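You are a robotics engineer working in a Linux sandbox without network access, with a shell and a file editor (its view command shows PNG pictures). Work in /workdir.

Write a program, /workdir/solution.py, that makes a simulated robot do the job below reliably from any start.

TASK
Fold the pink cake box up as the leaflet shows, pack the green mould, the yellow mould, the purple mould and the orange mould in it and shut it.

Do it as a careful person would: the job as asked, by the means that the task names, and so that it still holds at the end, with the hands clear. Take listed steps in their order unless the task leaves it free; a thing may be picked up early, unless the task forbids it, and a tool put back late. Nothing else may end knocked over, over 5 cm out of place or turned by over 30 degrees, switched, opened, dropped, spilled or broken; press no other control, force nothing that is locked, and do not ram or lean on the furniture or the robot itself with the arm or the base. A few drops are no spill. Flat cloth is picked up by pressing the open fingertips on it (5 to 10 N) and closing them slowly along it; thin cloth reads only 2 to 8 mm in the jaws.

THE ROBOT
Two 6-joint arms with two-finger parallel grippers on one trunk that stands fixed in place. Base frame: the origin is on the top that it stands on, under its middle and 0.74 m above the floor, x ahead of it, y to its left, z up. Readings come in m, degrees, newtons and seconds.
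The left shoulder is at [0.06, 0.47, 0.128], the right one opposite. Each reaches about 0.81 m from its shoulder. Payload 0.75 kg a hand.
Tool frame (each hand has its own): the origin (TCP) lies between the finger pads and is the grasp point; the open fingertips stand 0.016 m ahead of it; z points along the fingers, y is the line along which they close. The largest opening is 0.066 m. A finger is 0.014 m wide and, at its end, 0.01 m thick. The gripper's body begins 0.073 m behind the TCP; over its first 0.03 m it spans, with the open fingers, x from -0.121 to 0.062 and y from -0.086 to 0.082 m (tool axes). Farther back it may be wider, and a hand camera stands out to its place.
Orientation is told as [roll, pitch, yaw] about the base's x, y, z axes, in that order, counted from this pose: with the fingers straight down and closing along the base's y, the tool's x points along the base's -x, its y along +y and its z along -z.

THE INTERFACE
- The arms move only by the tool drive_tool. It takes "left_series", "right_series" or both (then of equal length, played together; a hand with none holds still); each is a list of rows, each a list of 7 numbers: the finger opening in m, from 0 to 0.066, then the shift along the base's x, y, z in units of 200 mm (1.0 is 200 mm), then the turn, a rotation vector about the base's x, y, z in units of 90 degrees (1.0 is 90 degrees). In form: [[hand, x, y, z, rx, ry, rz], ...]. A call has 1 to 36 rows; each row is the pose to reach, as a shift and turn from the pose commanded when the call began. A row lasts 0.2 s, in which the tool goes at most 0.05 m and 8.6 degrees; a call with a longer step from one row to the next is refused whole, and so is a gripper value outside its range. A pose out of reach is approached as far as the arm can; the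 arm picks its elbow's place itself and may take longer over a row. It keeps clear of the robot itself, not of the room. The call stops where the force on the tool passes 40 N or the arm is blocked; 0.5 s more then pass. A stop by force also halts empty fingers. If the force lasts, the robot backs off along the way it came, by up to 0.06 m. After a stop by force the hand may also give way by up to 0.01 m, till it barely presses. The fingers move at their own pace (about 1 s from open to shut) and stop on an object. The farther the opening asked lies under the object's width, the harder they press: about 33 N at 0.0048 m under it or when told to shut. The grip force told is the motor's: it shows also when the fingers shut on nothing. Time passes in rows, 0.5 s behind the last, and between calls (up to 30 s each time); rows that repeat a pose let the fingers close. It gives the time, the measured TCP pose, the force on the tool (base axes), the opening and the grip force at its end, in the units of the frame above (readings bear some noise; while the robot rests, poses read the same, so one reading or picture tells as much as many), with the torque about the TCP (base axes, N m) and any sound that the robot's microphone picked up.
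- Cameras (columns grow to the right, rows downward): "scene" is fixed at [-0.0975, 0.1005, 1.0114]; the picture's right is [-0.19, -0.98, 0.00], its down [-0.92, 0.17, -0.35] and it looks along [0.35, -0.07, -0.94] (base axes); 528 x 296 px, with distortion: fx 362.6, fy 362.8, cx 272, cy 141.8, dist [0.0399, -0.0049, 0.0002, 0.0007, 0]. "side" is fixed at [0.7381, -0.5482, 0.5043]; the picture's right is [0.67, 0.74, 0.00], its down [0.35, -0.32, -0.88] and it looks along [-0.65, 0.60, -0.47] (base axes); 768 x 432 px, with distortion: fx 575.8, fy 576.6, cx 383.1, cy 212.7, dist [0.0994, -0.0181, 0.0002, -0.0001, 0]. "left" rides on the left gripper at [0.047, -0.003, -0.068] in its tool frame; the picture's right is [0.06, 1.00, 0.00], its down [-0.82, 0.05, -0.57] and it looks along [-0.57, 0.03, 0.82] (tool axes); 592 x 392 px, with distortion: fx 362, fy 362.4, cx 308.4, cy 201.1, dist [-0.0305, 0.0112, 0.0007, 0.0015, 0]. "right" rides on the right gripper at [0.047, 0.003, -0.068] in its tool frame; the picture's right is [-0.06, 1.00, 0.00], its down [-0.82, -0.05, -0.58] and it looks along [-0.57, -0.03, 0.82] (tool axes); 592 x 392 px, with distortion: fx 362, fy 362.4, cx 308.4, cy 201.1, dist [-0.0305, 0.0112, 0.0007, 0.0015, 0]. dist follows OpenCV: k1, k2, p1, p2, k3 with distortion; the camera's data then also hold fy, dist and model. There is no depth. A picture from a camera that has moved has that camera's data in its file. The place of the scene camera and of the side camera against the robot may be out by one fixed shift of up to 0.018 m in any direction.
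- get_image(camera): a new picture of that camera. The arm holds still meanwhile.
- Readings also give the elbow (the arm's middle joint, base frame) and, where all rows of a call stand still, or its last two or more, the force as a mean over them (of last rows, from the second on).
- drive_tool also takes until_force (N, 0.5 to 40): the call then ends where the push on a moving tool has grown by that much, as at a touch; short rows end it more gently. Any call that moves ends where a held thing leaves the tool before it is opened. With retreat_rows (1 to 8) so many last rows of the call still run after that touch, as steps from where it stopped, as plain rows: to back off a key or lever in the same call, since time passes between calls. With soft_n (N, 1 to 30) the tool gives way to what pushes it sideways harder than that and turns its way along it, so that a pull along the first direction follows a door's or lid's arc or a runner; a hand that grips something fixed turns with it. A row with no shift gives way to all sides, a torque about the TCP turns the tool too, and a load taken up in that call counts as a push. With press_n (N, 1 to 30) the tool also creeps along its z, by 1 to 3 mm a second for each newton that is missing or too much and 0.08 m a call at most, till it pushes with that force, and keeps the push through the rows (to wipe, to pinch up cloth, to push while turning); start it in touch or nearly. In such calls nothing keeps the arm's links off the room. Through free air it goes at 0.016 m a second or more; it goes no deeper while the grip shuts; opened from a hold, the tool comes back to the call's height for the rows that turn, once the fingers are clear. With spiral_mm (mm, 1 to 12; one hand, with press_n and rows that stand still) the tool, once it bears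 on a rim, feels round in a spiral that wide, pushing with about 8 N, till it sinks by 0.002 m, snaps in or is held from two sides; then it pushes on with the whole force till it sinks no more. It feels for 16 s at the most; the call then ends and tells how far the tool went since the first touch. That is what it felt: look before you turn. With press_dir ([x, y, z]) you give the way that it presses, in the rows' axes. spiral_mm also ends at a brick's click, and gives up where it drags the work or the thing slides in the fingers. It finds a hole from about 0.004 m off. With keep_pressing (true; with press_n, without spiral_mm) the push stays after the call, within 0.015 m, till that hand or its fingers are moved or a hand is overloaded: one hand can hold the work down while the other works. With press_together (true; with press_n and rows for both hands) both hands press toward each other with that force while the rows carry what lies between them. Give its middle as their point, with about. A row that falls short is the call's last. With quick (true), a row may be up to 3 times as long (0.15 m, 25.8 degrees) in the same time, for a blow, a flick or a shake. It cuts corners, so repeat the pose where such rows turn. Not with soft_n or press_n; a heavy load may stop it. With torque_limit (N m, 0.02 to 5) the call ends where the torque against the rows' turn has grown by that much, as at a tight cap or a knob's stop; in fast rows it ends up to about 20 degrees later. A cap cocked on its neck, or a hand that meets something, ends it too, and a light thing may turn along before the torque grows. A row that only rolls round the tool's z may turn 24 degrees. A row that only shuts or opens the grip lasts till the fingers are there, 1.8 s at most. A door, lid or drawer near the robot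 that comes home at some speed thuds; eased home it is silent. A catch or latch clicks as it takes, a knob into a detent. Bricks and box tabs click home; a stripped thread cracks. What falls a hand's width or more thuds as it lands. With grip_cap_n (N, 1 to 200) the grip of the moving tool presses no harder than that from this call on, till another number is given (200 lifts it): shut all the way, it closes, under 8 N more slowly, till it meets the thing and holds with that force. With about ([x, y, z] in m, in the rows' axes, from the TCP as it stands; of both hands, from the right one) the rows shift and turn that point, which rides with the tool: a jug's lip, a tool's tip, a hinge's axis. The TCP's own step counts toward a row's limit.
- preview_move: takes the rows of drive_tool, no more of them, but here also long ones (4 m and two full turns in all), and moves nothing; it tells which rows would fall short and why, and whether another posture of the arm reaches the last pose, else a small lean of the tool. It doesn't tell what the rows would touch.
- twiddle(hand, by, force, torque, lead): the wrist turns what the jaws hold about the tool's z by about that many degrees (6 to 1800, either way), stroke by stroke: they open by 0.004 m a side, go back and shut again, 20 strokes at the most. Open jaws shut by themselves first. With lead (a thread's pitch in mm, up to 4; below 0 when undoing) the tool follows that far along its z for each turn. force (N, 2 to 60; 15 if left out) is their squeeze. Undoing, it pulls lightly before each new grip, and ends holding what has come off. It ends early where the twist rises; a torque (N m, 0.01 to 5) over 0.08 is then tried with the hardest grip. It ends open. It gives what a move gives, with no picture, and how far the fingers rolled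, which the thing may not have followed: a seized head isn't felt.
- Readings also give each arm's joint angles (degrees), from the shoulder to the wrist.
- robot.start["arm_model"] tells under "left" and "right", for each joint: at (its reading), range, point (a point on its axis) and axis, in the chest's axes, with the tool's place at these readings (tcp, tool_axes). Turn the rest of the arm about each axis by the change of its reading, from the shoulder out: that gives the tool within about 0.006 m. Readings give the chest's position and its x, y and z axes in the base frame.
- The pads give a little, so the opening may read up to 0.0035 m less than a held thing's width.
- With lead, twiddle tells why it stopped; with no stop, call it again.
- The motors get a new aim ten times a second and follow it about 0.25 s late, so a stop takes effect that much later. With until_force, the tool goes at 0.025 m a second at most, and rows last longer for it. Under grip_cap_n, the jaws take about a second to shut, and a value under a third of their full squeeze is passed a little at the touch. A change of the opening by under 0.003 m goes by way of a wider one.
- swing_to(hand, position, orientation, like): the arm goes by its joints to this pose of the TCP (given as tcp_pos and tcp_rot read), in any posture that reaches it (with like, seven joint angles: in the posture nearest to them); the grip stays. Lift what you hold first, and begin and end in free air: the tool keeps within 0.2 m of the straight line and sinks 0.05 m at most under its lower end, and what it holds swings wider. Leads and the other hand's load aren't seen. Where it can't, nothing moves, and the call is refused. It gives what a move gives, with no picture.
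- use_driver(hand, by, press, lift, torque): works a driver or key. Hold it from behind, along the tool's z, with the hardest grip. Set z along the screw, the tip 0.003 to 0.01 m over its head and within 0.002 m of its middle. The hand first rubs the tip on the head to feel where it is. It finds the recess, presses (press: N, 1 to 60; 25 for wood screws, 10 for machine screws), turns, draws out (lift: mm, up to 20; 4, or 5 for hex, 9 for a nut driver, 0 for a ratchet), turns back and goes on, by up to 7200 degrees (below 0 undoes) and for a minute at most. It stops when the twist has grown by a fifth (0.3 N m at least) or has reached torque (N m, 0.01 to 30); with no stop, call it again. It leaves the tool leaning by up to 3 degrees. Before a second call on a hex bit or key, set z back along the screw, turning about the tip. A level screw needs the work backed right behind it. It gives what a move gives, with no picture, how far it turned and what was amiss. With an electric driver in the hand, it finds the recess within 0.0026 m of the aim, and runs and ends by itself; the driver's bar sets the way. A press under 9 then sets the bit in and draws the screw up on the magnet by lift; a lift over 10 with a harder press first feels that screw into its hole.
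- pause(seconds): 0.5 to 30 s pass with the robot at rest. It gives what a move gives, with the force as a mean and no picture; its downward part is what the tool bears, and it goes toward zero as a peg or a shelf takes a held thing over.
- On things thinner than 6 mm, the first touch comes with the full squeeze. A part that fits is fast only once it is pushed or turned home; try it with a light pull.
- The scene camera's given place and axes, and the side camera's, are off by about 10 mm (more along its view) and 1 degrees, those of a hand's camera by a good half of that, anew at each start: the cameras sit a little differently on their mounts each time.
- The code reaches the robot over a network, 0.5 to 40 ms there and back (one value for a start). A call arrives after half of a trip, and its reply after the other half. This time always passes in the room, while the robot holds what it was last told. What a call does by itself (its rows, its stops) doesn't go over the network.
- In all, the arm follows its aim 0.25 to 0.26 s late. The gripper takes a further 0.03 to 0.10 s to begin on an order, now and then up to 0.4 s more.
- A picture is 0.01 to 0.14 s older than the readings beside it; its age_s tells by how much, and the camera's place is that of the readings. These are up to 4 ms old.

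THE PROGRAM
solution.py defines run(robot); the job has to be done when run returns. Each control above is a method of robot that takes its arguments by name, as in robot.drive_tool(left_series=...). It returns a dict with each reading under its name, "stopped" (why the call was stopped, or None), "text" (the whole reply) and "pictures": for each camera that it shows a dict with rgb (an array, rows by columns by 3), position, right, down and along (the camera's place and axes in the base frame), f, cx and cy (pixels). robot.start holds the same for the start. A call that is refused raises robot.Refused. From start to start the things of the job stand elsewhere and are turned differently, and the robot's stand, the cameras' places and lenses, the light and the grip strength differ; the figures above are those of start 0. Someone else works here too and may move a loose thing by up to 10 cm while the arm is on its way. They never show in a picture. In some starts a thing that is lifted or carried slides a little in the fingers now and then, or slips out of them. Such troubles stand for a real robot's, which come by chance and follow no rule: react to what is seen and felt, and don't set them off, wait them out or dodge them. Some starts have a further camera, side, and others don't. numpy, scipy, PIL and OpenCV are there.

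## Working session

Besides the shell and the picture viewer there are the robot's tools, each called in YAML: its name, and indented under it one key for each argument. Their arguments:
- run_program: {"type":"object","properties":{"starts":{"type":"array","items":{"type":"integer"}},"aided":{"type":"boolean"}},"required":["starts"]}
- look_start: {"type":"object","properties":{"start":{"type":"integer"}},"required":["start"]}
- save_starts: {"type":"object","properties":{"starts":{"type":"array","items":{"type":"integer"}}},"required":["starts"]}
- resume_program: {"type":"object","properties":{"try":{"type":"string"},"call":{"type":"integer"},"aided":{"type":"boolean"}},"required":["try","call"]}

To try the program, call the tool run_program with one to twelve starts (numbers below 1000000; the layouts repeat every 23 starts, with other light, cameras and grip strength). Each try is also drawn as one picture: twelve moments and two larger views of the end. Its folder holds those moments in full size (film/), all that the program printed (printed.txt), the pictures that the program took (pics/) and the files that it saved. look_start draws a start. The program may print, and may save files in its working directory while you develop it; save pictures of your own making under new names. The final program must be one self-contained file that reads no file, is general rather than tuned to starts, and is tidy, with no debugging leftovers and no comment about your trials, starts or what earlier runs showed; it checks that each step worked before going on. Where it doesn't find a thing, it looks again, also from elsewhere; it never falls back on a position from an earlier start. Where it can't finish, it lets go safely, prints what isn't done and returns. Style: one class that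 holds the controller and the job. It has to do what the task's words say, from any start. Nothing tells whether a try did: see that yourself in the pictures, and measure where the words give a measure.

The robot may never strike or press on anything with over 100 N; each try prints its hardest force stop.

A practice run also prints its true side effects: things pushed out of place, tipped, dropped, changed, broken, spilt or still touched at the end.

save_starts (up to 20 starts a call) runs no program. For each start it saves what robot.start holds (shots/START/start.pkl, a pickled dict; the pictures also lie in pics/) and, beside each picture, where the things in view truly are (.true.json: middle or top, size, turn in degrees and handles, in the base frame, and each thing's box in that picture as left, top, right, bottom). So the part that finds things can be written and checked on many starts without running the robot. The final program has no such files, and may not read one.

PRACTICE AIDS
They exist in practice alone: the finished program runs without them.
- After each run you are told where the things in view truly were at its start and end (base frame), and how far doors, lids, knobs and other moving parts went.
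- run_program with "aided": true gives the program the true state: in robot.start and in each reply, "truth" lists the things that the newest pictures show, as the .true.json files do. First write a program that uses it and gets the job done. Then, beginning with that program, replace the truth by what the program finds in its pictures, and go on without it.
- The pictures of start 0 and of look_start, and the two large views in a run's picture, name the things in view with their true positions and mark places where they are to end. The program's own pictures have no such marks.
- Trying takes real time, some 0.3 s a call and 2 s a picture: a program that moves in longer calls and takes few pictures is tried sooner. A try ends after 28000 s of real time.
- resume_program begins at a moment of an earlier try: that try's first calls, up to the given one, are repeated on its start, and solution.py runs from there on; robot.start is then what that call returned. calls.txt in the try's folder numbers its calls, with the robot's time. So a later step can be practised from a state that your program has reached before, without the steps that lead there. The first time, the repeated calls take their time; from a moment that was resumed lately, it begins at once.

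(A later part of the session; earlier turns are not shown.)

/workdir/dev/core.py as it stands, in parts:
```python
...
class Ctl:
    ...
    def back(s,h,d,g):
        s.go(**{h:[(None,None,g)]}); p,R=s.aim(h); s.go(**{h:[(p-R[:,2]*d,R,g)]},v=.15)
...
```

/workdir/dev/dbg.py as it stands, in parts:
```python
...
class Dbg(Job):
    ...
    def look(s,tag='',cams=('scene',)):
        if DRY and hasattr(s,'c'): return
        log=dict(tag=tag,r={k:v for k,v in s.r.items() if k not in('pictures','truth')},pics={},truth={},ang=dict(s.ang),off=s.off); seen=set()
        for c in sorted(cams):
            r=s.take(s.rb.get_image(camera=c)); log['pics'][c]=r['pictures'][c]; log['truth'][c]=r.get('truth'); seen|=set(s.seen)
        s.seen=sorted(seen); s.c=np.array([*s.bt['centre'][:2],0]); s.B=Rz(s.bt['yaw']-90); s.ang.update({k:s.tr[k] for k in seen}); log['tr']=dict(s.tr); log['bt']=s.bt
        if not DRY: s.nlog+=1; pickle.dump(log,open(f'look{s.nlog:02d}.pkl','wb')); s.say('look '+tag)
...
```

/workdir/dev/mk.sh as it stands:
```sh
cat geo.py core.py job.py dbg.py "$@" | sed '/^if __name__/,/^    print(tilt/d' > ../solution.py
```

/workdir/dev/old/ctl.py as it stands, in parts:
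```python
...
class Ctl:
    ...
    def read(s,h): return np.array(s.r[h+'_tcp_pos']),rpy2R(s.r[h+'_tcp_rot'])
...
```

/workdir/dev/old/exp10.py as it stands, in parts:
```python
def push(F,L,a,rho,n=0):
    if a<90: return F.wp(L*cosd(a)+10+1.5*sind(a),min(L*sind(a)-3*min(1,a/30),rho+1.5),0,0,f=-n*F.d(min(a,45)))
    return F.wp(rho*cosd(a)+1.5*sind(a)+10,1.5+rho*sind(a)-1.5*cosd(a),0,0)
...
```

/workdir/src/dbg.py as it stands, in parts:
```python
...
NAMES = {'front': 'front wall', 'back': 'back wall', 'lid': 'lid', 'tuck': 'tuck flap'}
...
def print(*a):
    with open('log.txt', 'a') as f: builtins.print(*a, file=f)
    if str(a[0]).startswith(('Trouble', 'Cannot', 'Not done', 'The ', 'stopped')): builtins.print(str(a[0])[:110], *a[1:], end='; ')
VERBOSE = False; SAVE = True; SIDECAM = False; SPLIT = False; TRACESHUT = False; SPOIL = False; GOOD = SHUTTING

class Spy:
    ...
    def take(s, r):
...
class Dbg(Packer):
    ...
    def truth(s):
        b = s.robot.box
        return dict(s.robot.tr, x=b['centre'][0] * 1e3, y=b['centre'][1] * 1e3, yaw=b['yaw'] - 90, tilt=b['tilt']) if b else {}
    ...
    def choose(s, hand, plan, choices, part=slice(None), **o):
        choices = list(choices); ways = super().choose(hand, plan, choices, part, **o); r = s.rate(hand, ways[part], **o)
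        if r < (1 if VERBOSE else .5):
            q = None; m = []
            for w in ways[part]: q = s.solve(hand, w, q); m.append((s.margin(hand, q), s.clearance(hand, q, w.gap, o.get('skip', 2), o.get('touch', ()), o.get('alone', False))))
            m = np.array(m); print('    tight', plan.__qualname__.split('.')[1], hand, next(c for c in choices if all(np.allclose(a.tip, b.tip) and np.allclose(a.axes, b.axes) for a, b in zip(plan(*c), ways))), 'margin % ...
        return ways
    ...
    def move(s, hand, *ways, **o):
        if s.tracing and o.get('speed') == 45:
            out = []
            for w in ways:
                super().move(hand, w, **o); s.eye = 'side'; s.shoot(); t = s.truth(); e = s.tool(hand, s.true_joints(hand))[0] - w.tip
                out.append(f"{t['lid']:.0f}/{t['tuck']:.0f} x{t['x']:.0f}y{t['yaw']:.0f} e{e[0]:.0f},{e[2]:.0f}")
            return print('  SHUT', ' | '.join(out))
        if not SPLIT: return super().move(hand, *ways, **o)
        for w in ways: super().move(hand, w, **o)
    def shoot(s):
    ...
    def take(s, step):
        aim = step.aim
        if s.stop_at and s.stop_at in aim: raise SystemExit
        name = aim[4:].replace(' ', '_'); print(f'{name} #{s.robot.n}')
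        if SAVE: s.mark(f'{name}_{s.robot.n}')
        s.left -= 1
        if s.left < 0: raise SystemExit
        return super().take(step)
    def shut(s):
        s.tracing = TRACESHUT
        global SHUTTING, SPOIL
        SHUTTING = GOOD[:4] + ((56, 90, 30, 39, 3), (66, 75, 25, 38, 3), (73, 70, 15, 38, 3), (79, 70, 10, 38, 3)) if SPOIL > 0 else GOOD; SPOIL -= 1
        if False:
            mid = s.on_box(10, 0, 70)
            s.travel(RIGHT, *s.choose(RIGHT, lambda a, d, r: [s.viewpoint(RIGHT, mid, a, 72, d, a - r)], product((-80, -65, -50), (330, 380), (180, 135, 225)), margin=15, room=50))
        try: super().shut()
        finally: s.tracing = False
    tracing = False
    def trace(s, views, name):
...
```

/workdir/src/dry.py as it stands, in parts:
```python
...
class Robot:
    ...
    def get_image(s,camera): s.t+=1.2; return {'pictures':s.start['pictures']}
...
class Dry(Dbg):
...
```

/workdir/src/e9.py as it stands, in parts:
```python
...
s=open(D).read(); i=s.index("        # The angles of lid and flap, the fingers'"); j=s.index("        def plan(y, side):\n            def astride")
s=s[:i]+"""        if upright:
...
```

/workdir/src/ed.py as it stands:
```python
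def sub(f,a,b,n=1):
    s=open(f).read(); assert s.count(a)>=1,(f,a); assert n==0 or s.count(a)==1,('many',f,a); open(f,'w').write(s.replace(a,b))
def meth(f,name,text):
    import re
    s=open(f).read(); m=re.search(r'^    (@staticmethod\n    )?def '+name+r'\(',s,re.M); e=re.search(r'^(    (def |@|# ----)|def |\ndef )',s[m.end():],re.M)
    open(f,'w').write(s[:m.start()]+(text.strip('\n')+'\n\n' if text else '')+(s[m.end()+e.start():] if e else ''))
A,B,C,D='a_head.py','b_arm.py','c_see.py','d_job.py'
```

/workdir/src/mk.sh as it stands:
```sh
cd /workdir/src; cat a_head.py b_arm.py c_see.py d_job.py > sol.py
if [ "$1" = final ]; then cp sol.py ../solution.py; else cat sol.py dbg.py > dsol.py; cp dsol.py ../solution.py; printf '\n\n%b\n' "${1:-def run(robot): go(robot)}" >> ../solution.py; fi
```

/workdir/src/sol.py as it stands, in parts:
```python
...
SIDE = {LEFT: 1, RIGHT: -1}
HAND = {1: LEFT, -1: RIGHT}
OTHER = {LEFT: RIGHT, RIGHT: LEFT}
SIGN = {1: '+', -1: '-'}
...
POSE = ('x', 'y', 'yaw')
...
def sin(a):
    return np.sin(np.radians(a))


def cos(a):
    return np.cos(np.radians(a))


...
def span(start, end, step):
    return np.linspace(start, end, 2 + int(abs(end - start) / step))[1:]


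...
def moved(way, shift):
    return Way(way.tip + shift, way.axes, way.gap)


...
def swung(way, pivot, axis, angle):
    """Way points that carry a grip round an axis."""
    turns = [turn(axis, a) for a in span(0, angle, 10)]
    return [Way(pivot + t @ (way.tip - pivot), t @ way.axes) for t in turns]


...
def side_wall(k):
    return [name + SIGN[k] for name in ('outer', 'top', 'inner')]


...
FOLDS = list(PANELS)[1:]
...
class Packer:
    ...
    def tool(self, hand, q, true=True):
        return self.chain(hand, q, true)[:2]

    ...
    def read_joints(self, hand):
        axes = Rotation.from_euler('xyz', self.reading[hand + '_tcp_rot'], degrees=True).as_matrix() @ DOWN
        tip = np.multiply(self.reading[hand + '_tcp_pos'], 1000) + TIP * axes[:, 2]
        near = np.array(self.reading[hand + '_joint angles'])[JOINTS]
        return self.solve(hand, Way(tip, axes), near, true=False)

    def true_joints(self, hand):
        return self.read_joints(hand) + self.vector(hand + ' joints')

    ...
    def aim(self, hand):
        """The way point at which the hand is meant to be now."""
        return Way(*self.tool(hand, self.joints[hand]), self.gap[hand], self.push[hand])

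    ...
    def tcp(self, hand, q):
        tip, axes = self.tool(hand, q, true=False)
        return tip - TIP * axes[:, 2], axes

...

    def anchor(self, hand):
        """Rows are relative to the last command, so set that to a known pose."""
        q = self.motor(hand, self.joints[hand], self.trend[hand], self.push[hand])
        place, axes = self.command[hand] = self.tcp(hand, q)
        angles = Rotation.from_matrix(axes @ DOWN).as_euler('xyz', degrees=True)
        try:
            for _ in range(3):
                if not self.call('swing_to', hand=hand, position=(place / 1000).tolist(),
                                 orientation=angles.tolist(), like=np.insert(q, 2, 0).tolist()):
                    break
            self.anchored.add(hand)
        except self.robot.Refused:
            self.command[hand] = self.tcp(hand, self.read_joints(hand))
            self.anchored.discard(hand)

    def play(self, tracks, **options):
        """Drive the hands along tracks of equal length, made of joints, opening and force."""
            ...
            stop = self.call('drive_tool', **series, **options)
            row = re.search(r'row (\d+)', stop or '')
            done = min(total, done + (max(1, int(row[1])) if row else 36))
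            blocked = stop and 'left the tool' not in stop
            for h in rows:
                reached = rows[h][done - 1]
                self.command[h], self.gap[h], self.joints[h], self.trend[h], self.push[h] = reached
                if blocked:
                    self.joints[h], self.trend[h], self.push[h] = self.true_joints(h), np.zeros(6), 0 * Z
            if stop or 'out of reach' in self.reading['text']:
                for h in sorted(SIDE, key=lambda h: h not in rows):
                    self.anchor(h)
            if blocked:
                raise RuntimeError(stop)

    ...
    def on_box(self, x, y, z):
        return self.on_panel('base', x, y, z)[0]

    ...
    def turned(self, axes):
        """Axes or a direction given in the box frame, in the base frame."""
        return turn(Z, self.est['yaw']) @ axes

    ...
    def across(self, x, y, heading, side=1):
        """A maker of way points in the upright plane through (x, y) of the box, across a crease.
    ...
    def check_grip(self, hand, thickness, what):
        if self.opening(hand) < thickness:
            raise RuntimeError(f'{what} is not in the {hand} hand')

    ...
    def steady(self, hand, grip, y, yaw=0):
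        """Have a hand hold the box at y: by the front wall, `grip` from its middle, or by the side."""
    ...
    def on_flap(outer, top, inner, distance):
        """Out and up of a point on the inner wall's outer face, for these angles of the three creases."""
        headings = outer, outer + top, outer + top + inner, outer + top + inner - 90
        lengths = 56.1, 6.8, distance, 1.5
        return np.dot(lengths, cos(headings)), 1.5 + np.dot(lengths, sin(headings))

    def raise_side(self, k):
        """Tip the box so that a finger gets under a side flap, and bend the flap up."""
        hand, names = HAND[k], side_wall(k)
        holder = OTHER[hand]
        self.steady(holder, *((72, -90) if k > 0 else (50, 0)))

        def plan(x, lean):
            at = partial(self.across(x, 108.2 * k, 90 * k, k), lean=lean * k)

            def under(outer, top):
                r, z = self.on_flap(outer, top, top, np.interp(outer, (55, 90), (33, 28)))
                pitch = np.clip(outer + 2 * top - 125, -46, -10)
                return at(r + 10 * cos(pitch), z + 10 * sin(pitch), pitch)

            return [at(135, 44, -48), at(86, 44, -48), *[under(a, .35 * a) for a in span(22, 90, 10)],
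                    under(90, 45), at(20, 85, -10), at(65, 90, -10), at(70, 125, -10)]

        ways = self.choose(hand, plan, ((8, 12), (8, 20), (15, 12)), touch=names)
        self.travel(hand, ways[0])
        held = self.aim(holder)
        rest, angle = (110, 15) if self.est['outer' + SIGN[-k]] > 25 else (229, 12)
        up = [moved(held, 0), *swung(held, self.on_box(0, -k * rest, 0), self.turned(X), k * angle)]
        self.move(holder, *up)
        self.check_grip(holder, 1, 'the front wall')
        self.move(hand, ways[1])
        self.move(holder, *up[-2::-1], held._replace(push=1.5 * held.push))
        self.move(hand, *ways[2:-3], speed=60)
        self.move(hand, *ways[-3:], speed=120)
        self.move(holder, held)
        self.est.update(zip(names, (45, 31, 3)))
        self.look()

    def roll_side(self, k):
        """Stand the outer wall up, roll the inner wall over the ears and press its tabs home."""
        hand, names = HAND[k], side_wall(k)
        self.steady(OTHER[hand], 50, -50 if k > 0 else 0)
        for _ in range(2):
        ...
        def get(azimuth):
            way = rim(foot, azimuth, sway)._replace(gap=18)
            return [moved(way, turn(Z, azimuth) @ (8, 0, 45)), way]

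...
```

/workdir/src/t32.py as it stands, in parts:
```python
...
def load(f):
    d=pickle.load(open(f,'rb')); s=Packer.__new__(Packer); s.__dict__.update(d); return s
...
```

```bash
cd /workdir/src; python3 - <<'E'
from ed import *
meth(D,'raise_side','''
    def raise_side(self, k):
        """Tip the box so that a finger gets under a side flap, and bend the flap up.

        The fingers lie flatter than the flap, so that its edge cannot catch on their back.
        """
        hand, names = HAND[k], side_wall(k)
        holder = OTHER[hand]
        self.steady(holder, *((72, -90) if k > 0 else (50, 0)))

        def plan(flat, stance):
            at = partial(self.across(stance[0], 108.2 * k, 90 * k, k), lean=stance[1] * k)

            def under(outer, top):
                r, z = self.on_flap(outer, top, top, np.interp(outer, (40, 55, 90), (35, 33, 28)))
                pitch = np.clip(outer + 2 * top - 160, flat, -10)
                return at(r + 10 * cos(pitch), z + 10 * sin(pitch), pitch)

            return [at(135, 43, flat), at(86, 43, flat), *[under(a, .35 * a) for a in span(22, 90, 10)],
                    under(90, 45), at(20, 85, -10), at(65, 90, -10), at(70, 125, -10)]

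        ways = self.choose(hand, plan, product((-55, -47), ((8, 12), (8, 20), (15, 12))), touch=names)
        self.travel(hand, ways[0])
        held = self.aim(holder)
        rest, angle = (110, 17) if self.est['outer' + SIGN[-k]] > 25 else (229, 13)
        up = [moved(held, 0), *swung(held, self.on_box(0, -k * rest, 0), self.turned(X), k * angle)]
        self.move(holder, *up, moved(up[-1], 8 * Z))
        self.check_grip(holder, 1, 'the front wall')
        self.move(hand, ways[1])
        self.move(holder, *up[::-1], held._replace(push=1.5 * held.push))
        self.move(hand, *ways[2:-3], speed=60)
        self.move(hand, *ways[-3:], speed=120)
        self.move(holder, held)
        self.est.update(zip(names, (45, 31, 3)))
        self.look()
''')
sub(B,"""            self.command[hand] = self.tcp(hand, self.read_joints(hand))
            self.anchored.discard(hand)
""","""            self.command[hand] = self.tcp(hand, self.read_joints(hand))
            self.settle(hand)
            self.anchored.discard(hand)
""")
sub(B,"""                    self.joints[h], self.trend[h], self.push[h] = self.true_joints(h), np.zeros(6), 0 * Z
""","""                    self.settle(h)
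""")
sub(B,"""    def anchor(self, hand):
""","""    def settle(self, hand):
        \"\"\"Give up the aim, and go on from where the arm has got to.\"\"\"
        self.joints[hand], self.trend[hand], self.push[hand] = self.true_joints(hand), np.zeros(6), 0 * Z

    def anchor(self, hand):
""")
sub('dbg.py',"""        if not SPLIT: return super().move(hand, *ways, **o)
""","""        if s.raising:
            k = s.raising; out = []; first = not s.lifted; s.lifted = True
            groups = [ways[:-1], ways[-1:]] if first else [ways[:1], ways[1:2], ways[2:3], ways[3:]] if o.get('speed') == 60 else [ways]
            if s.nraise > 3: return super().move(hand, *ways, **o)
            s.nraise += 1
            for g in groups:
                super().move(hand, *g, **o); r = s.robot.take(s.robot.rb.get_image(camera=HAND[k])); s.robot.n += 1
                cv2.imwrite(f'r{k}_{s.robot.n}.png', r['pictures'][HAND[k]]['rgb'][..., ::-1])
                t = {x['name']: x for x in r.get('truth', ())}; w = t.get('pink cake box ' + NAMES['inner' + SIGN[k]]); b = s.truth()
                e = s.tool(hand, s.true_joints(hand))[0] - g[-1].tip
                out.append((f"z{1e3 * w['centre'][2]:.0f} " if w else '') + f"t{b.get('tilt', 0):.0f} " + '/'.join(f'{b.get(n, 0):.0f}' for n in side_wall(k)) + f' e{e[1]:.0f},{e[2]:.0f}')
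            return print('   RAISE', k, ' | '.join(out))
        if not SPLIT: return super().move(hand, *ways, **o)
""")
sub('dbg.py',"""    tracing = False
""","""    tracing = False; raising = 0; lifted = False; nraise = 0; rk = 0
    def raise_side(s, k):
        s.rk = k; s.lifted = False; s.nraise = 0
        try: super().raise_side(k)
        finally: s.raising = s.rk = 0
    def travel(s, hand, way, rest=0):
        super().travel(hand, way, rest)
        if TRACERAISE and traceback.extract_stack()[-2].name == 'raise_side': s.raising = s.rk
""")
sub('dbg.py',"VERBOSE = False;","TRACERAISE = False; VERBOSE = False;")
E
export OMP_NUM_THREADS=1; sh mk.sh "def run(robot): go(robot)"
cat > t36.py <<'E'
import sys; sys.argv=sys.argv[:1]+['-v']
exec(open('dry.py').read().split('import builtins\nfor n')[0])
import builtins,glob
P=builtins.print
for f in sorted(glob.glob('/workdir/runs/07[79]_start*/at_side_flap*_raised_*.pkl')):
    n=int(f.split('start')[1].split('/')[0]); k=1 if 'flap+' in f else -1
    if '079' in f and k<0: continue
    d=pickle.load(open(f,'rb'))
    rb=Robot(n%23); s=Dry(Spy(rb)); s.no=n%23
    for a in('edge','moulds','board','holder','grip','joints','gap','push'): setattr(s,a,d[a])
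    s.est.update({a:d['est'][a] for a in (*POSE,*FOLDS)}); s.seen=dict(s.est)
    dsol.print=lambda *a:P(n,k,*a)
    for h in SIDE: s.anchor(h)
    dsol.TRACERAISE = n==0
    s.raise_side(k)
E
timeout 550 python3 t36.py | cut -c1-200
```

```text
0 1    RAISE 1 t0 0/0/0 e-0,9 | t0 0/0/0 e2,14
0 1    RAISE 1 t0 0/0/0 e-5,6
0 1    RAISE 1 t0 0/0/0 e-3,-6
0 1    RAISE 1 t0 0/0/0 e-5,15 | t0 0/0/0 e-5,16 | t0 0/0/0 e-5,7 | t0 0/0/0 e-7,11
0 -1    RAISE -1 t0 0/0/0 e-0,14 | t0 0/0/0 e-4,19
0 -1    RAISE -1 t0 0/0/0 e3,3
0 -1    RAISE -1 t0 0/0/0 e4,-9
0 -1    RAISE -1 t0 0/0/0 e3,10 | t0 0/0/0 e3,10 | t0 0/0/0 e4,12 | t0 0/0/0 e3,3
67 1     tight raise_side left (-55, (8, 12)) margin 28@9 room 2@9
56 1     tight raise_side left (-55, (8, 12)) margin 28@9 room 1@9
```

```bash
cd /workdir/src; sh mk.sh "def run(robot): globals().update(VERBOSE=True, TRACERAISE=True); go(robot, stop_at='wall- locked')"; tail -2 ../solution.py
```

```text
def run(robot): globals().update(VERBOSE=True, TRACERAISE=True); go(robot, stop_at='wall- locked')
```

run_program:
  starts: [354,63,59,357,353,56,53,350]
  aided: true

```text
start 354: the program ran to its end; ended at 514 s after 215 calls; force stops 0; side effects: cake box front is still touched; picture: runs/085_start354/film.png
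truly, at the start (base frame, m): pink cake box middle [0.29, 0.056, 0.002], turned 105.0 degrees; mould middle [0.124, 0.333, 0.021], turned -166.0 degrees; pink cake box inside top [0.287, 0.055, 0.003], turned 105.0 degrees; mould middle [0.042, 0.313, 0.021], turned -159.0 degrees; mould middle [0.143, 0.251, 0.021], turned -152.0 degrees; mould middle [0.062, 0.231, 0.021], turned -145.0 degrees; pink cake box right inner wall middle [0.239, 0.248, 0.002], turned to 0.0 degrees (shut 90.0, open 0.0); pink cake box right front ear middle [0.335, 0.201, 0.002], turned to -0.0 degrees (shut 90.0, open 0.0); pink cake box right wall top middle [0.247, 0.218, 0.002], turned to -0.0 degrees (shut 90.0, open 0.0); pink cake box right outer wall middle [0.255, 0.188, 0.002], turned to -0.0 degrees (shut 90.0, open 0.0); small white board middle [0.093, 0.282, 0.005], turned -166.0 degrees; pink cake box right back ear middle [0.179, 0.159, 0.002], turned to 0.0 degrees (shut 90.0, open 0.0); pink cake box left inner wall middle [0.342, -0.136, 0.002], turned to -0.0 degrees (shut 90.0, open 0.0); pink cake box front wall middle [0.369, 0.077, 0.002], turned to -0.0 degrees (shut 90.0, open 0.0); pink cake box left wall top middle [0.334, -0.106, 0.002], turned to -0.0 degrees (shut 90.0, open 0.0); pink cake box right lid wing middle [0.102, 0.127, 0.002], turned to 0.0 degrees (shut 90.0, open 0.0)
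truly, at the end (base frame, m): pink cake box middle [0.266, 0.002, 0.002], turned 91.0 degrees; mould middle [0.124, 0.332, 0.02], turned -167.0 degrees; pink cake box inside top [0.262, 0.002, 0.003], turned 91.0 degrees; mould middle [0.042, 0.313, 0.02], turned -160.0 degrees; mould middle [0.143, 0.251, 0.02], turned -153.0 degrees; mould middle [0.062, 0.231, 0.02], turned -146.0 degrees; pink cake box front wall middle [0.321, 0.002, 0.029], turned to 88.1 degrees (shut 90.0, open 0.0); pink cake box right front ear middle [0.296, 0.108, 0.029], turned to 87.1 degrees (shut 90.0, open 0.0); pink cake box right outer wall middle [0.265, 0.13, 0.021], turned to 44.8 degrees (shut 90.0, open 0.0); pink cake box right back ear middle [0.228, 0.11, 0.033], turned to 81.9 degrees (shut 90.0, open 0.0); pink cake box right wall top middle [0.265, 0.151, 0.044], turned to 30.3 degrees (shut 90.0, open 0.0); pink cake box right inner wall middle [0.265, 0.158, 0.074], turned to 1.4 degrees (shut 90.0, open 0.0); pink cake box back wall middle [0.206, 0.001, 0.029], turned to 76.6 degrees (shut 90.0, open 0.0); pink cake box lid middle [0.188, 0.001, 0.107], turned to 0.6 degrees (shut 90.0, open 0.0); pink cake box right lid wing middle [0.187, 0.118, 0.108], turned to 0.8 degrees (shut 90.0, open 0.0); pink cake box left front ear middle [0.298, -0.103, 0.029], turned to 88.9 degrees (shut 90.0, open 0.0)
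truly, parts that move: pink cake box right inner wall turns from 90 (shut) to 0 (open) degrees: 0 at the start, 0 to 13.6 on the way, 1.4 at the end; pink cake box right front ear turns from 90 (shut) to 0 (open) degrees: -0 at the start, -27.8 to 154.5 on the way, 87.1 at the end; pink cake box right wall top turns from 90 (shut) to 0 (open) degrees: -0 at the start, -0 to 64.7 on the way, 30.3 at the end; pink cake box right outer wall turns from 90 (shut) to 0 (open) degrees: -0 at the start, -0 to 90.6 on the way, 44.8 at the end; pink cake box right back ear turns from 90 (shut) to 0 (open) degrees: 0 at the start, -54.1 to 144.5 on the way, 81.9 at the end; pink cake box left inner wall turns from 90 (shut) to 0 (open) degrees: -0 at the start, -0 to 13.5 on the way, 1.5 at the end; pink cake box front wall turns from 90 (shut) to 0 (open) degrees: -0 at the start, -0 to 147.8 on the way, 88.1 at the end; pink cake box left wall top turns from 90 (shut) to 0 (open) degrees: -0 at the start, -0 to 68.7 on the way, 32.4 at the end
stopped at 215;

start 63: the program ran to its end; ended at 479 s after 206 calls; force stops 0; side effects: cake box front is still touched; picture: runs/085_start63/film.png
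truly, at the start (base frame, m): pink cake box middle [0.242, -0.057, 0.002], turned 114.0 degrees; mould middle [0.198, 0.243, 0.02], turned -8.0 degrees; pink cake box inside top [0.239, -0.059, 0.003], turned 114.0 degrees; mould middle [0.281, 0.232, 0.02], turned -1.0 degrees; mould middle [0.209, 0.326, 0.02], turned 6.0 degrees; mould middle [0.292, 0.315, 0.02], turned 13.0 degrees; pink cake box left inner wall middle [0.323, -0.239, 0.002], turned to 0.0 degrees (shut 90.0, open 0.0); pink cake box left wall top middle [0.311, -0.211, 0.002], turned to 0.0 degrees (shut 90.0, open 0.0); small white board middle [0.245, 0.279, 0.005], turned -8.0 degrees; pink cake box left outer wall middle [0.298, -0.182, 0.002], turned to -0.0 degrees (shut 90.0, open 0.0); pink cake box left back ear middle [0.221, -0.207, 0.002], turned to 0.0 degrees (shut 90.0, open 0.0); pink cake box left front ear middle [0.368, -0.142, 0.002], turned to -0.0 degrees (shut 90.0, open 0.0); pink cake box left lid wing middle [0.141, -0.231, 0.002], turned to 0.0 degrees (shut 90.0, open 0.0)
truly, at the end (base frame, m): pink cake box middle [0.267, 0.002, 0.002], turned 90.0 degrees; mould middle [0.198, 0.243, 0.02], turned -8.0 degrees; pink cake box inside top [0.263, 0.003, 0.003], turned 90.0 degrees; mould middle [0.281, 0.232, 0.02], turned -1.0 degrees; mould middle [0.209, 0.326, 0.02], turned 6.0 degrees; mould middle [0.292, 0.315, 0.02], turned 13.0 degrees; pink cake box right front ear middle [0.299, 0.108, 0.029], turned to 88.4 degrees (shut 90.0, open 0.0); pink cake box front wall middle [0.321, 0.002, 0.029], turned to 88.7 degrees (shut 90.0, open 0.0); pink cake box right outer wall middle [0.268, 0.131, 0.021], turned to 44.8 degrees (shut 90.0, open 0.0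); pink cake box right back ear middle [0.231, 0.111, 0.033], turned to 82.4 degrees (shut 90.0, open 0.0); pink cake box right wall top middle [0.268, 0.151, 0.044], turned to 30.5 degrees (shut 90.0, open 0.0); pink cake box right inner wall middle [0.268, 0.158, 0.074], turned to 2.2 degrees (shut 90.0, open 0.0); pink cake box back wall middle [0.207, 0.003, 0.029], turned to 77.5 degrees (shut 90.0, open 0.0); pink cake box lid middle [0.19, 0.003, 0.108], turned to 0.4 degrees (shut 90.0, open 0.0); pink cake box right lid wing middle [0.191, 0.12, 0.108], turned to 1.0 degrees (shut 90.0, open 0.0); pink cake box left front ear middle [0.297, -0.102, 0.029], turned to 90.9 degrees (shut 90.0, open 0.0)
truly, parts that move: pink cake box left inner wall turns from 90 (shut) to 0 (open) degrees: 0 at the start, 0 to 14.3 on the way, 1.5 at the end; pink cake box left wall top turns from 90 (shut) to 0 (open) degrees: 0 at the start, 0 to 65.6 on the way, 30.8 at the end; pink cake box left outer wall turns from 90 (shut) to 0 (open) degrees: -0 at the start, -0 to 90.6 on the way, 90.6 at the end; pink cake box left back ear turns from 90 (shut) to 0 (open) degrees: 0 at the start, -36.7 to 143.7 on the way, 96.7 at the end; pink cake box left front ear turns from 90 (shut) to 0 (open) degrees: -0 at the start, -27.4 to 159.4 on the way, 90.9 at the end; pink cake box left lid wing turns from 90 (shut) to 0 (open) degrees: 0 at the start, 0 to 0.5 on the way, 0.4 at the end; pink cake box back wall turns from 90 (shut) to 0 (open) degrees: -0 at the start, -0.1 to 154.9 on the way, 77.5 at the end; pink cake box lid turns from 90 (shut) to 0 (open) degrees: -0 at the start, -8.5 to 14.4 on the way, 0.4 at the end
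stopped at 206;

start 59: the program ran to its end; ended at 517 s after 215 calls; force stops 0; side effects: cake box front is still touched; picture: runs/085_start59/film.png
truly, at the start (base frame, m): pink cake box middle [0.189, -0.049, 0.002], turned 67.0 degrees; mould middle [0.214, 0.351, 0.02], turned -142.0 degrees; pink cake box inside top [0.185, -0.047, 0.003], turned 67.0 degrees; mould middle [0.148, 0.299, 0.02], turned -135.0 degrees; mould middle [0.266, 0.285, 0.02], turned -128.0 degrees; mould middle [0.2, 0.233, 0.02], turned -121.0 degrees; small white board middle [0.207, 0.292, 0.005], turned -142.0 degrees; pink cake box left front ear middle [0.212, -0.199, 0.002], turned to -0.0 degrees (shut 90.0, open 0.0); pink cake box left inner wall middle [0.11, -0.231, 0.002], turned to 0.0 degrees (shut 90.0, open 0.0); pink cake box left wall top middle [0.122, -0.203, 0.002], turned to 0.0 degrees (shut 90.0, open 0.0); pink cake box right inner wall middle [0.268, 0.133, 0.002], turned to 0.0 degrees (shut 90.0, open 0.0); pink cake box left outer wall middle [0.134, -0.174, 0.002], turned to -0.0 degrees (shut 90.0, open 0.0)
truly, at the end (base frame, m): pink cake box middle [0.27, 0.005, 0.002], turned 90.0 degrees; mould middle [0.214, 0.351, 0.02], turned -142.0 degrees; pink cake box inside top [0.266, 0.005, 0.003], turned 90.0 degrees; mould middle [0.148, 0.299, 0.02], turned -135.0 degrees; mould middle [0.266, 0.285, 0.02], turned -128.0 degrees; mould middle [0.2, 0.233, 0.02], turned -121.0 degrees; pink cake box front wall middle [0.324, 0.006, 0.029], turned to 88.6 degrees (shut 90.0, open 0.0); pink cake box right front ear middle [0.3, 0.112, 0.029], turned to 86.3 degrees (shut 90.0, open 0.0); pink cake box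 right outer wall middle [0.269, 0.134, 0.021], turned to 45.0 degrees (shut 90.0, open 0.0); pink cake box right back ear middle [0.232, 0.113, 0.033], turned to 82.8 degrees (shut 90.0, open 0.0); pink cake box right wall top middle [0.269, 0.154, 0.045], turned to 31.2 degrees (shut 90.0, open 0.0); pink cake box right inner wall middle [0.269, 0.161, 0.075], turned to 2.4 degrees (shut 90.0, open 0.0); pink cake box back wall middle [0.209, 0.005, 0.029], turned to 77.3 degrees (shut 90.0, open 0.0); pink cake box lid middle [0.192, 0.005, 0.107], turned to 0.7 degrees (shut 90.0, open 0.0); pink cake box right lid wing middle [0.192, 0.123, 0.108], turned to 1.0 degrees (shut 90.0, open 0.0); pink cake box left front ear middle [0.301, -0.1, 0.029], turned to 88.2 degrees (shut 90.0, open 0.0)
truly, parts that move: pink cake box left front ear turns from 90 (shut) to 0 (open) degrees: -0 at the start, -26 to 155.9 on the way, 88.2 at the end; pink cake box left inner wall turns from 90 (shut) to 0 (open) degrees: 0 at the start, 0 to 15.3 on the way, 2.2 at the end; pink cake box left wall top turns from 90 (shut) to 0 (open) degrees: 0 at the start, 0 to 67.1 on the way, 31.6 at the end; pink cake box right inner wall turns from 90 (shut) to 0 (open) degrees: 0 at the start, 0 to 15.4 on the way, 2.4 at the end; pink cake box left outer wall turns from 90 (shut) to 0 (open) degrees: -0 at the start, -0 to 90.9 on the way, 45.7 at the end; pink cake box front wall turns from 90 (shut) to 0 (open) degrees: -0 at the start, -0 to 147.3 on the way, 88.6 at the end; pink cake box left back ear turns from 90 (shut) to 0 (open) degrees: 0 at the start, -36.9 to 145.3 on the way, 98.3 at the end; pink cake box right wall top turns from 90 (shut) to 0 (open) degrees: 0 at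 the start, 0 to 65.8 on the way, 31.2 at the end
stopped at 215;

start 357: the program ran to its end; ended at 491 s after 210 calls; force stops 0; side effects: cake box front is still touched; picture: runs/085_start357/film.png
truly, at the start (base frame, m): pink cake box middle [0.156, -0.022, 0.002], turned 106.0 degrees; mould middle [0.108, 0.334, 0.021], turned 173.0 degrees; pink cake box inside top [0.152, -0.023, 0.003], turned 106.0 degrees; mould middle [0.024, 0.344, 0.021], turned -180.0 degrees; mould middle [0.098, 0.251, 0.021], turned -173.0 degrees; mould middle [0.014, 0.261, 0.021], turned -166.0 degrees; pink cake box left inner wall middle [0.209, -0.214, 0.002], turned to -0.0 degrees (shut 90.0, open 0.0); pink cake box left wall top middle [0.201, -0.184, 0.002], turned to -0.0 degrees (shut 90.0, open 0.0); small white board middle [0.061, 0.298, 0.006], turned 173.0 degrees; pink cake box right front ear middle [0.199, 0.123, 0.002], turned to -0.0 degrees (shut 90.0, open 0.0); pink cake box left front ear middle [0.268, -0.124, 0.002], turned to 0.0 degrees (shut 90.0, open 0.0); pink cake box right inner wall middle [0.102, 0.169, 0.002], turned to -0.0 degrees (shut 90.0, open 0.0); pink cake box left outer wall middle [0.192, -0.154, 0.002], turned to -0.0 degrees (shut 90.0, open 0.0); pink cake box right wall top middle [0.111, 0.14, 0.002], turned to -0.0 degrees (shut 90.0, open 0.0); pink cake box right outer wall middle [0.119, 0.109, 0.002], turned to 0.0 degrees (shut 90.0, open 0.0)
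truly, at the end (base frame, m): pink cake box middle [0.196, 0.004, 0.002], turned 90.0 degrees; mould middle [0.107, 0.333, 0.02], turned 172.0 degrees; pink cake box inside top [0.192, 0.004, 0.003], turned 90.0 degrees; mould middle [0.024, 0.344, 0.02], turned 179.0 degrees; mould middle [0.096, 0.25, 0.02], turned -174.0 degrees; mould middle [0.013, 0.261, 0.02], turned -167.0 degrees; pink cake box front wall middle [0.251, 0.004, 0.029], turned to 88.6 degrees (shut 90.0, open 0.0); pink cake box right front ear middle [0.228, 0.109, 0.029], turned to 88.6 degrees (shut 90.0, open 0.0); pink cake box right outer wall middle [0.197, 0.132, 0.021], turned to 44.6 degrees (shut 90.0, open 0.0); pink cake box right back ear middle [0.16, 0.112, 0.033], turned to 83.0 degrees (shut 90.0, open 0.0); pink cake box right wall top middle [0.197, 0.153, 0.044], turned to 30.6 degrees (shut 90.0, open 0.0); pink cake box right inner wall middle [0.197, 0.16, 0.074], turned to 1.4 degrees (shut 90.0, open 0.0); pink cake box back wall middle [0.136, 0.004, 0.029], turned to 77.4 degrees (shut 90.0, open 0.0); pink cake box lid middle [0.119, 0.004, 0.108], turned to 0.6 degrees (shut 90.0, open 0.0); pink cake box right lid wing middle [0.12, 0.122, 0.108], turned to 1.0 degrees (shut 90.0, open 0.0); pink cake box left front ear middle [0.227, -0.099, 0.029], turned to 95.5 degrees (shut 90.0, open 0.0)
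truly, parts that move: pink cake box left inner wall turns from 90 (shut) to 0 (open) degrees: -0 at the start, -0 to 16 on the way, 2.9 at the end; pink cake box left wall top turns from 90 (shut) to 0 (open) degrees: -0 at the start, -0 to 66.3 on the way, 31 at the end; pink cake box right front ear turns from 90 (shut) to 0 (open) degrees: -0 at the start, -25.4 to 157 on the way, 88.6 at the end; pink cake box left front ear turns from 90 (shut) to 0 (open) degrees: 0 at the start, -25.4 to 168.8 on the way, 95.5 at the end; pink cake box right inner wall turns from 90 (shut) to 0 (open) degrees: -0 at the start, -0 to 13.1 on the way, 1.4 at the end; pink cake box left outer wall turns from 90 (shut) to 0 (open) degrees: -0 at the start, -0 to 91 on the way, 45.7 at the end; pink cake box right wall top turns from 90 (shut) to 0 (open) degrees: -0 at the start, -0 to 65.6 on the way, 30.6 at the end; pink cake box right outer wall turns from 90 (shut) to 0 (open) degrees: 0 at the start, 0 to 90.7 on the way, 44.6 at the end
stopped at 210;

start 353: the program ran to its end; ended at 499 s after 210 calls; force stops 0; side effects: cake box front is still touched; picture: runs/085_start353/film.png
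truly, at the start (base frame, m): pink cake box middle [0.189, -0.118, 0.002], turned 89.0 degrees; mould middle [0.048, 0.302, 0.02], turned -117.0 degrees; pink cake box inside top [0.185, -0.118, 0.003], turned 89.0 degrees; mould middle [0.01, 0.227, 0.02], turned -110.0 degrees; mould middle [0.123, 0.264, 0.02], turned -103.0 degrees; mould middle [0.085, 0.189, 0.02], turned -96.0 degrees; pink cake box left front ear middle [0.267, -0.248, 0.002], turned to -0.0 degrees (shut 90.0, open 0.0); pink cake box left inner wall middle [0.185, -0.317, 0.002], turned to 0.0 degrees (shut 90.0, open 0.0); pink cake box left wall top middle [0.186, -0.286, 0.002], turned to 0.0 degrees (shut 90.0, open 0.0); pink cake box left outer wall middle [0.186, -0.254, 0.002], turned to -0.0 degrees (shut 90.0, open 0.0); pink cake box left back ear middle [0.106, -0.245, 0.002], turned to 0.0 degrees (shut 90.0, open 0.0); pink cake box front wall middle [0.271, -0.119, 0.002], turned to -0.0 degrees (shut 90.0, open 0.0); small white board middle [0.067, 0.245, 0.005], turned -117.0 degrees
truly, at the end (base frame, m): pink cake box middle [0.249, 0.001, 0.002], turned 91.0 degrees; mould middle [0.048, 0.302, 0.02], turned -117.0 degrees; pink cake box inside top [0.245, 0.001, 0.003], turned 91.0 degrees; mould middle [0.01, 0.227, 0.02], turned -110.0 degrees; mould middle [0.123, 0.264, 0.02], turned -103.0 degrees; mould middle [0.085, 0.189, 0.02], turned -96.0 degrees; pink cake box right front ear middle [0.278, 0.107, 0.029], turned to 89.8 degrees (shut 90.0, open 0.0); pink cake box front wall middle [0.303, 0.002, 0.029], turned to 88.0 degrees (shut 90.0, open 0.0); pink cake box right outer wall middle [0.246, 0.13, 0.021], turned to 44.5 degrees (shut 90.0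, open 0.0); pink cake box right back ear middle [0.21, 0.109, 0.033], turned to 82.0 degrees (shut 90.0, open 0.0); pink cake box right wall top middle [0.246, 0.151, 0.044], turned to 29.3 degrees (shut 90.0, open 0.0); pink cake box right inner wall middle [0.246, 0.158, 0.074], turned to 1.4 degrees (shut 90.0, open 0.0); pink cake box back wall middle [0.188, 0.0, 0.029], turned to 77.3 degrees (shut 90.0, open 0.0); pink cake box lid middle [0.171, 0.0, 0.107], turned to 0.6 degrees (shut 90.0, open 0.0); pink cake box right lid wing middle [0.169, 0.117, 0.108], turned to 0.8 degrees (shut 90.0, open 0.0); pink cake box left front ear middle [0.282, -0.103, 0.029], turned to 90.5 degrees (shut 90.0, open 0.0)
truly, parts that move: pink cake box left front ear turns from 90 (shut) to 0 (open) degrees: -0 at the start, -25.5 to 158.9 on the way, 90.5 at the end; pink cake box left inner wall turns from 90 (shut) to 0 (open) degrees: 0 at the start, 0 to 15.4 on the way, 2.3 at the end; pink cake box left wall top turns from 90 (shut) to 0 (open) degrees: 0 at the start, 0 to 66.6 on the way, 31.3 at the end; pink cake box left outer wall turns from 90 (shut) to 0 (open) degrees: -0 at the start, -0 to 90.9 on the way, 45.7 at the end; pink cake box left back ear turns from 90 (shut) to 0 (open) degrees: 0 at the start, -40.1 to 146.7 on the way, 98.2 at the end; pink cake box front wall turns from 90 (shut) to 0 (open) degrees: -0 at the start, -0 to 147.1 on the way, 88 at the end; pink cake box left lid wing turns from 90 (shut) to 0 (open) degrees: 0 at the start, 0 to 0.6 on the way, 0.5 at the end; pink cake box back wall turns from 90 (shut) to 0 (open) degrees: -0 at the start, -0.1 to 156.5 on the way, 77.3 at the end
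stopped at 210;

start 56: the program ran to its end; ended at 499 s after 215 calls; force stops 0; side effects: cake box front is still touched; picture: runs/085_start56/film.png
truly, at the start (base frame, m): pink cake box middle [0.185, -0.127, 0.002], turned 64.0 degrees; mould middle [0.166, 0.24, 0.02], turned 72.0 degrees; pink cake box inside top [0.181, -0.126, 0.003], turned 64.0 degrees; mould middle [0.192, 0.32, 0.02], turned 79.0 degrees; mould middle [0.086, 0.266, 0.02], turned 86.0 degrees; mould middle [0.112, 0.346, 0.02], turned 93.0 degrees; pink cake box right wall top middle [0.258, 0.024, 0.002], turned to 0.0 degrees (shut 90.0, open 0.0); pink cake box right outer wall middle [0.244, -0.004, 0.002], turned to -0.0 degrees (shut 90.0, open 0.0); pink cake box right inner wall middle [0.271, 0.052, 0.002], turned to 0.0 degrees (shut 90.0, open 0.0); pink cake box right front ear middle [0.313, -0.046, 0.002], turned to -0.0 degrees (shut 90.0, open 0.0); pink cake box right back ear middle [0.168, 0.024, 0.002], turned to 0.0 degrees (shut 90.0, open 0.0); pink cake box front wall middle [0.259, -0.163, 0.002], turned to -0.0 degrees (shut 90.0, open 0.0); pink cake box back wall middle [0.111, -0.092, 0.002], turned to -0.0 degrees (shut 90.0, open 0.0); pink cake box right lid wing middle [0.089, 0.049, 0.002], turned to 0.0 degrees (shut 90.0, open 0.0); pink cake box lid middle [0.038, -0.057, 0.002], turned to -0.0 degrees (shut 90.0, open 0.0); small white board middle [0.139, 0.293, 0.005], turned 72.0 degrees
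truly, at the end (base frame, m): pink cake box middle [0.273, 0.0, 0.002], turned 90.0 degrees; mould middle [0.166, 0.24, 0.02], turned 72.0 degrees; pink cake box inside top [0.269, 0.0, 0.003], turned 90.0 degrees; mould middle [0.192, 0.32, 0.02], turned 79.0 degrees; mould middle [0.086, 0.266, 0.02], turned 86.0 degrees; mould middle [0.112, 0.346, 0.02], turned 93.0 degrees; pink cake box front wall middle [0.328, 0.0, 0.029], turned to 88.5 degrees (shut 90.0, open 0.0); pink cake box right front ear middle [0.304, 0.106, 0.029], turned to 87.4 degrees (shut 90.0, open 0.0); pink cake box right outer wall middle [0.273, 0.129, 0.021], turned to 44.7 degrees (shut 90.0, open 0.0); pink cake box right back ear middle [0.236, 0.108, 0.033], turned to 83.4 degrees (shut 90.0, open 0.0); pink cake box right wall top middle [0.273, 0.149, 0.044], turned to 30.7 degrees (shut 90.0, open 0.0); pink cake box right inner wall middle [0.273, 0.156, 0.074], turned to 1.4 degrees (shut 90.0, open 0.0); pink cake box back wall middle [0.213, 0.0, 0.029], turned to 77.6 degrees (shut 90.0, open 0.0); pink cake box lid middle [0.196, 0.0, 0.108], turned to 0.6 degrees (shut 90.0, open 0.0); pink cake box right lid wing middle [0.197, 0.118, 0.108], turned to 1.0 degrees (shut 90.0, open 0.0); pink cake box left front ear middle [0.304, -0.105, 0.029], turned to 88.2 degrees (shut 90.0, open 0.0)
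truly, parts that move: pink cake box right wall top turns from 90 (shut) to 0 (open) degrees: 0 at the start, 0 to 65.4 on the way, 30.7 at the end; pink cake box right outer wall turns from 90 (shut) to 0 (open) degrees: -0 at the start, -0 to 90.6 on the way, 44.7 at the end; pink cake box right inner wall turns from 90 (shut) to 0 (open) degrees: 0 at the start, 0 to 13.1 on the way, 1.4 at the end; pink cake box right front ear turns from 90 (shut) to 0 (open) degrees: -0 at the start, -27.6 to 154.8 on the way, 87.4 at the end; pink cake box right back ear turns from 90 (shut) to 0 (open) degrees: 0 at the start, -58.4 to 146.6 on the way, 83.4 at the end; pink cake box front wall turns from 90 (shut) to 0 (open) degrees: -0 at the start, -0 to 147.7 on the way, 88.5 at the end; pink cake box back wall turns from 90 (shut) to 0 (open) degrees: -0 at the start, -0.4 to 156.3 on the way, 77.6 at the end; pink cake box right lid wing turns from 90 (shut) to 0 (open) degrees: 0 at the start, 0 to 1.3 on the way, 1 at the end
stopped at 215;

start 53: the program ran to its end; ended at 516 s after 215 calls; force stops 0; side effects: cake box front is still touched; picture: runs/085_start53/film.png
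truly, at the start (base frame, m): pink cake box middle [0.22, -0.085, 0.002], turned 117.0 degrees; mould middle [0.264, 0.313, 0.02], turned 45.0 degrees; pink cake box inside top [0.216, -0.087, 0.003], turned 117.0 degrees; mould middle [0.323, 0.372, 0.02], turned 52.0 degrees; mould middle [0.205, 0.373, 0.02], turned 59.0 degrees; mould middle [0.264, 0.432, 0.02], turned 66.0 degrees; pink cake box front wall middle [0.293, -0.049, 0.002], turned to -0.0 degrees (shut 90.0, open 0.0); pink cake box right front ear middle [0.234, 0.066, 0.002], turned to -0.0 degrees (shut 90.0, open 0.0); pink cake box right outer wall middle [0.158, 0.037, 0.002], turned to -0.0 degrees (shut 90.0, open 0.0); pink cake box right wall top middle [0.144, 0.065, 0.002], turned to 0.0 degrees (shut 90.0, open 0.0); pink cake box right inner wall middle [0.13, 0.092, 0.002], turned to 0.0 degrees (shut 90.0, open 0.0); pink cake box left front ear middle [0.349, -0.164, 0.002], turned to -0.0 degrees (shut 90.0, open 0.0); pink cake box back wall middle [0.146, -0.122, 0.002], turned to -0.0 degrees (shut 90.0, open 0.0); pink cake box right back ear middle [0.09, -0.007, 0.002], turned to 0.0 degrees (shut 90.0, open 0.0); pink cake box left outer wall middle [0.281, -0.207, 0.002], turned to -0.0 degrees (shut 90.0, open 0.0); pink cake box left wall top middle [0.295, -0.235, 0.002], turned to 0.0 degrees (shut 90.0, open 0.0)
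truly, at the end (base frame, m): pink cake box middle [0.268, 0.004, 0.002], turned 90.0 degrees; mould middle [0.264, 0.313, 0.02], turned 45.0 degrees; pink cake box inside top [0.264, 0.004, 0.003], turned 90.0 degrees; mould middle [0.323, 0.372, 0.02], turned 52.0 degrees; mould middle [0.205, 0.373, 0.02], turned 59.0 degrees; mould middle [0.264, 0.432, 0.02], turned 66.0 degrees; pink cake box front wall middle [0.323, 0.004, 0.029], turned to 89.1 degrees (shut 90.0, open 0.0); pink cake box right front ear middle [0.299, 0.11, 0.029], turned to 88.2 degrees (shut 90.0, open 0.0); pink cake box right outer wall middle [0.269, 0.133, 0.021], turned to 44.7 degrees (shut 90.0, open 0.0); pink cake box right back ear middle [0.231, 0.112, 0.033], turned to 82.5 degrees (shut 90.0, open 0.0); pink cake box right wall top middle [0.269, 0.153, 0.044], turned to 30.6 degrees (shut 90.0, open 0.0); pink cake box right inner wall middle [0.269, 0.16, 0.074], turned to 1.4 degrees (shut 90.0, open 0.0); pink cake box back wall middle [0.208, 0.005, 0.029], turned to 76.8 degrees (shut 90.0, open 0.0); pink cake box lid middle [0.19, 0.005, 0.107], turned to 0.5 degrees (shut 90.0, open 0.0); pink cake box right lid wing middle [0.191, 0.122, 0.108], turned to 1.0 degrees (shut 90.0, open 0.0); pink cake box left front ear middle [0.299, -0.098, 0.029], turned to 96.9 degrees (shut 90.0, open 0.0)
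truly, parts that move: pink cake box front wall turns from 90 (shut) to 0 (open) degrees: -0 at the start, -0 to 147.6 on the way, 89.1 at the end; pink cake box right front ear turns from 90 (shut) to 0 (open) degrees: -0 at the start, -27.1 to 156.2 on the way, 88.2 at the end; pink cake box right outer wall turns from 90 (shut) to 0 (open) degrees: -0 at the start, -0 to 90.6 on the way, 44.7 at the end; pink cake box right wall top turns from 90 (shut) to 0 (open) degrees: 0 at the start, 0 to 65.3 on the way, 30.6 at the end; pink cake box right inner wall turns from 90 (shut) to 0 (open) degrees: 0 at the start, 0 to 13.3 on the way, 1.4 at the end; pink cake box left front ear turns from 90 (shut) to 0 (open) degrees: -0 at the start, -27.1 to 170.9 on the way, 96.9 at the end; pink cake box back wall turns from 90 (shut) to 0 (open) degrees: -0 at the start, -0.2 to 154.8 on the way, 76.8 at the end; pink cake box right back ear turns from 90 (shut) to 0 (open) degrees: 0 at the start, -53.3 to 145.3 on the way, 82.5 at the end
stopped at 215;

start 350: the program ran to its end; ended at 509 s after 215 calls; force stops 0; side effects: cake box front is still touched; picture: runs/085_start350/film.png
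truly, at the start (base frame, m): pink cake box middle [0.211, -0.067, 0.002], turned 57.0 degrees; mould middle [0.189, 0.268, 0.02], turned -8.0 degrees; pink cake box inside top [0.208, -0.065, 0.003], turned 57.0 degrees; mould middle [0.272, 0.255, 0.02], turned -1.0 degrees; mould middle [0.202, 0.351, 0.02], turned 5.0 degrees; mould middle [0.285, 0.338, 0.02], turned 12.0 degrees; pink cake box right outer wall middle [0.286, 0.047, 0.002], turned to -0.0 degrees (shut 90.0, open 0.0); pink cake box right front ear middle [0.349, -0.004, 0.002], turned to -0.0 degrees (shut 90.0, open 0.0); pink cake box right wall top middle [0.303, 0.073, 0.002], turned to 0.0 degrees (shut 90.0, open 0.0); pink cake box right inner wall middle [0.32, 0.099, 0.002], turned to 0.0 degrees (shut 90.0, open 0.0); pink cake box right back ear middle [0.214, 0.084, 0.002], turned to 0.0 degrees (shut 90.0, open 0.0); pink cake box front wall middle [0.279, -0.112, 0.002], turned to -0.0 degrees (shut 90.0, open 0.0); pink cake box back wall middle [0.142, -0.022, 0.002], turned to -0.0 degrees (shut 90.0, open 0.0); pink cake box right lid wing middle [0.139, 0.121, 0.002], turned to 0.0 degrees (shut 90.0, open 0.0); pink cake box lid middle [0.075, 0.022, 0.002], turned to -0.0 degrees (shut 90.0, open 0.0); pink cake box left front ear middle [0.208, -0.219, 0.002], turned to -0.0 degrees (shut 90.0, open 0.0)
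truly, at the end (base frame, m): pink cake box middle [0.276, 0.004, 0.002], turned 90.0 degrees; mould middle [0.189, 0.268, 0.02], turned -8.0 degrees; pink cake box inside top [0.272, 0.004, 0.003], turned 90.0 degrees; mould middle [0.272, 0.255, 0.02], turned -1.0 degrees; mould middle [0.202, 0.351, 0.02], turned 5.0 degrees; mould middle [0.285, 0.338, 0.02], turned 12.0 degrees; pink cake box front wall middle [0.331, 0.004, 0.029], turned to 87.9 degrees (shut 90.0, open 0.0); pink cake box right front ear middle [0.307, 0.11, 0.029], turned to 87.3 degrees (shut 90.0, open 0.0); pink cake box right outer wall middle [0.276, 0.133, 0.021], turned to 44.7 degrees (shut 90.0, open 0.0); pink cake box right back ear middle [0.239, 0.113, 0.033], turned to 81.8 degrees (shut 90.0, open 0.0); pink cake box right wall top middle [0.276, 0.153, 0.044], turned to 29.6 degrees (shut 90.0, open 0.0); pink cake box right inner wall middle [0.276, 0.161, 0.074], turned to 1.4 degrees (shut 90.0, open 0.0); pink cake box back wall middle [0.215, 0.004, 0.029], turned to 77.1 degrees (shut 90.0, open 0.0); pink cake box lid middle [0.198, 0.004, 0.107], turned to 0.7 degrees (shut 90.0, open 0.0); pink cake box right lid wing middle [0.199, 0.122, 0.108], turned to 1.0 degrees (shut 90.0, open 0.0); pink cake box left front ear middle [0.307, -0.102, 0.029], turned to 88.2 degrees (shut 90.0, open 0.0)
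truly, parts that move: pink cake box right outer wall turns from 90 (shut) to 0 (open) degrees: -0 at the start, -0 to 90.6 on the way, 44.7 at the end; pink cake box right front ear turns from 90 (shut) to 0 (open) degrees: -0 at the start, -25.4 to 155.1 on the way, 87.3 at the end; pink cake box right wall top turns from 90 (shut) to 0 (open) degrees: 0 at the start, 0 to 62.8 on the way, 29.6 at the end; pink cake box right inner wall turns from 90 (shut) to 0 (open) degrees: 0 at the start, 0 to 14.3 on the way, 1.4 at the end; pink cake box right back ear turns from 90 (shut) to 0 (open) degrees: 0 at the start, -57.7 to 144.1 on the way, 81.8 at the end; pink cake box front wall turns from 90 (shut) to 0 (open) degrees: -0 at the start, -0 to 147 on the way, 87.9 at the end; pink cake box back wall turns from 90 (shut) to 0 (open) degrees: -0 at the start, -0.1 to 156.1 on the way, 77.1 at the end; pink cake box right lid wing turns from 90 (shut) to 0 (open) degrees: 0 at the start, 0 to 1.3 on the way, 1 at the end
stopped at 215;
```

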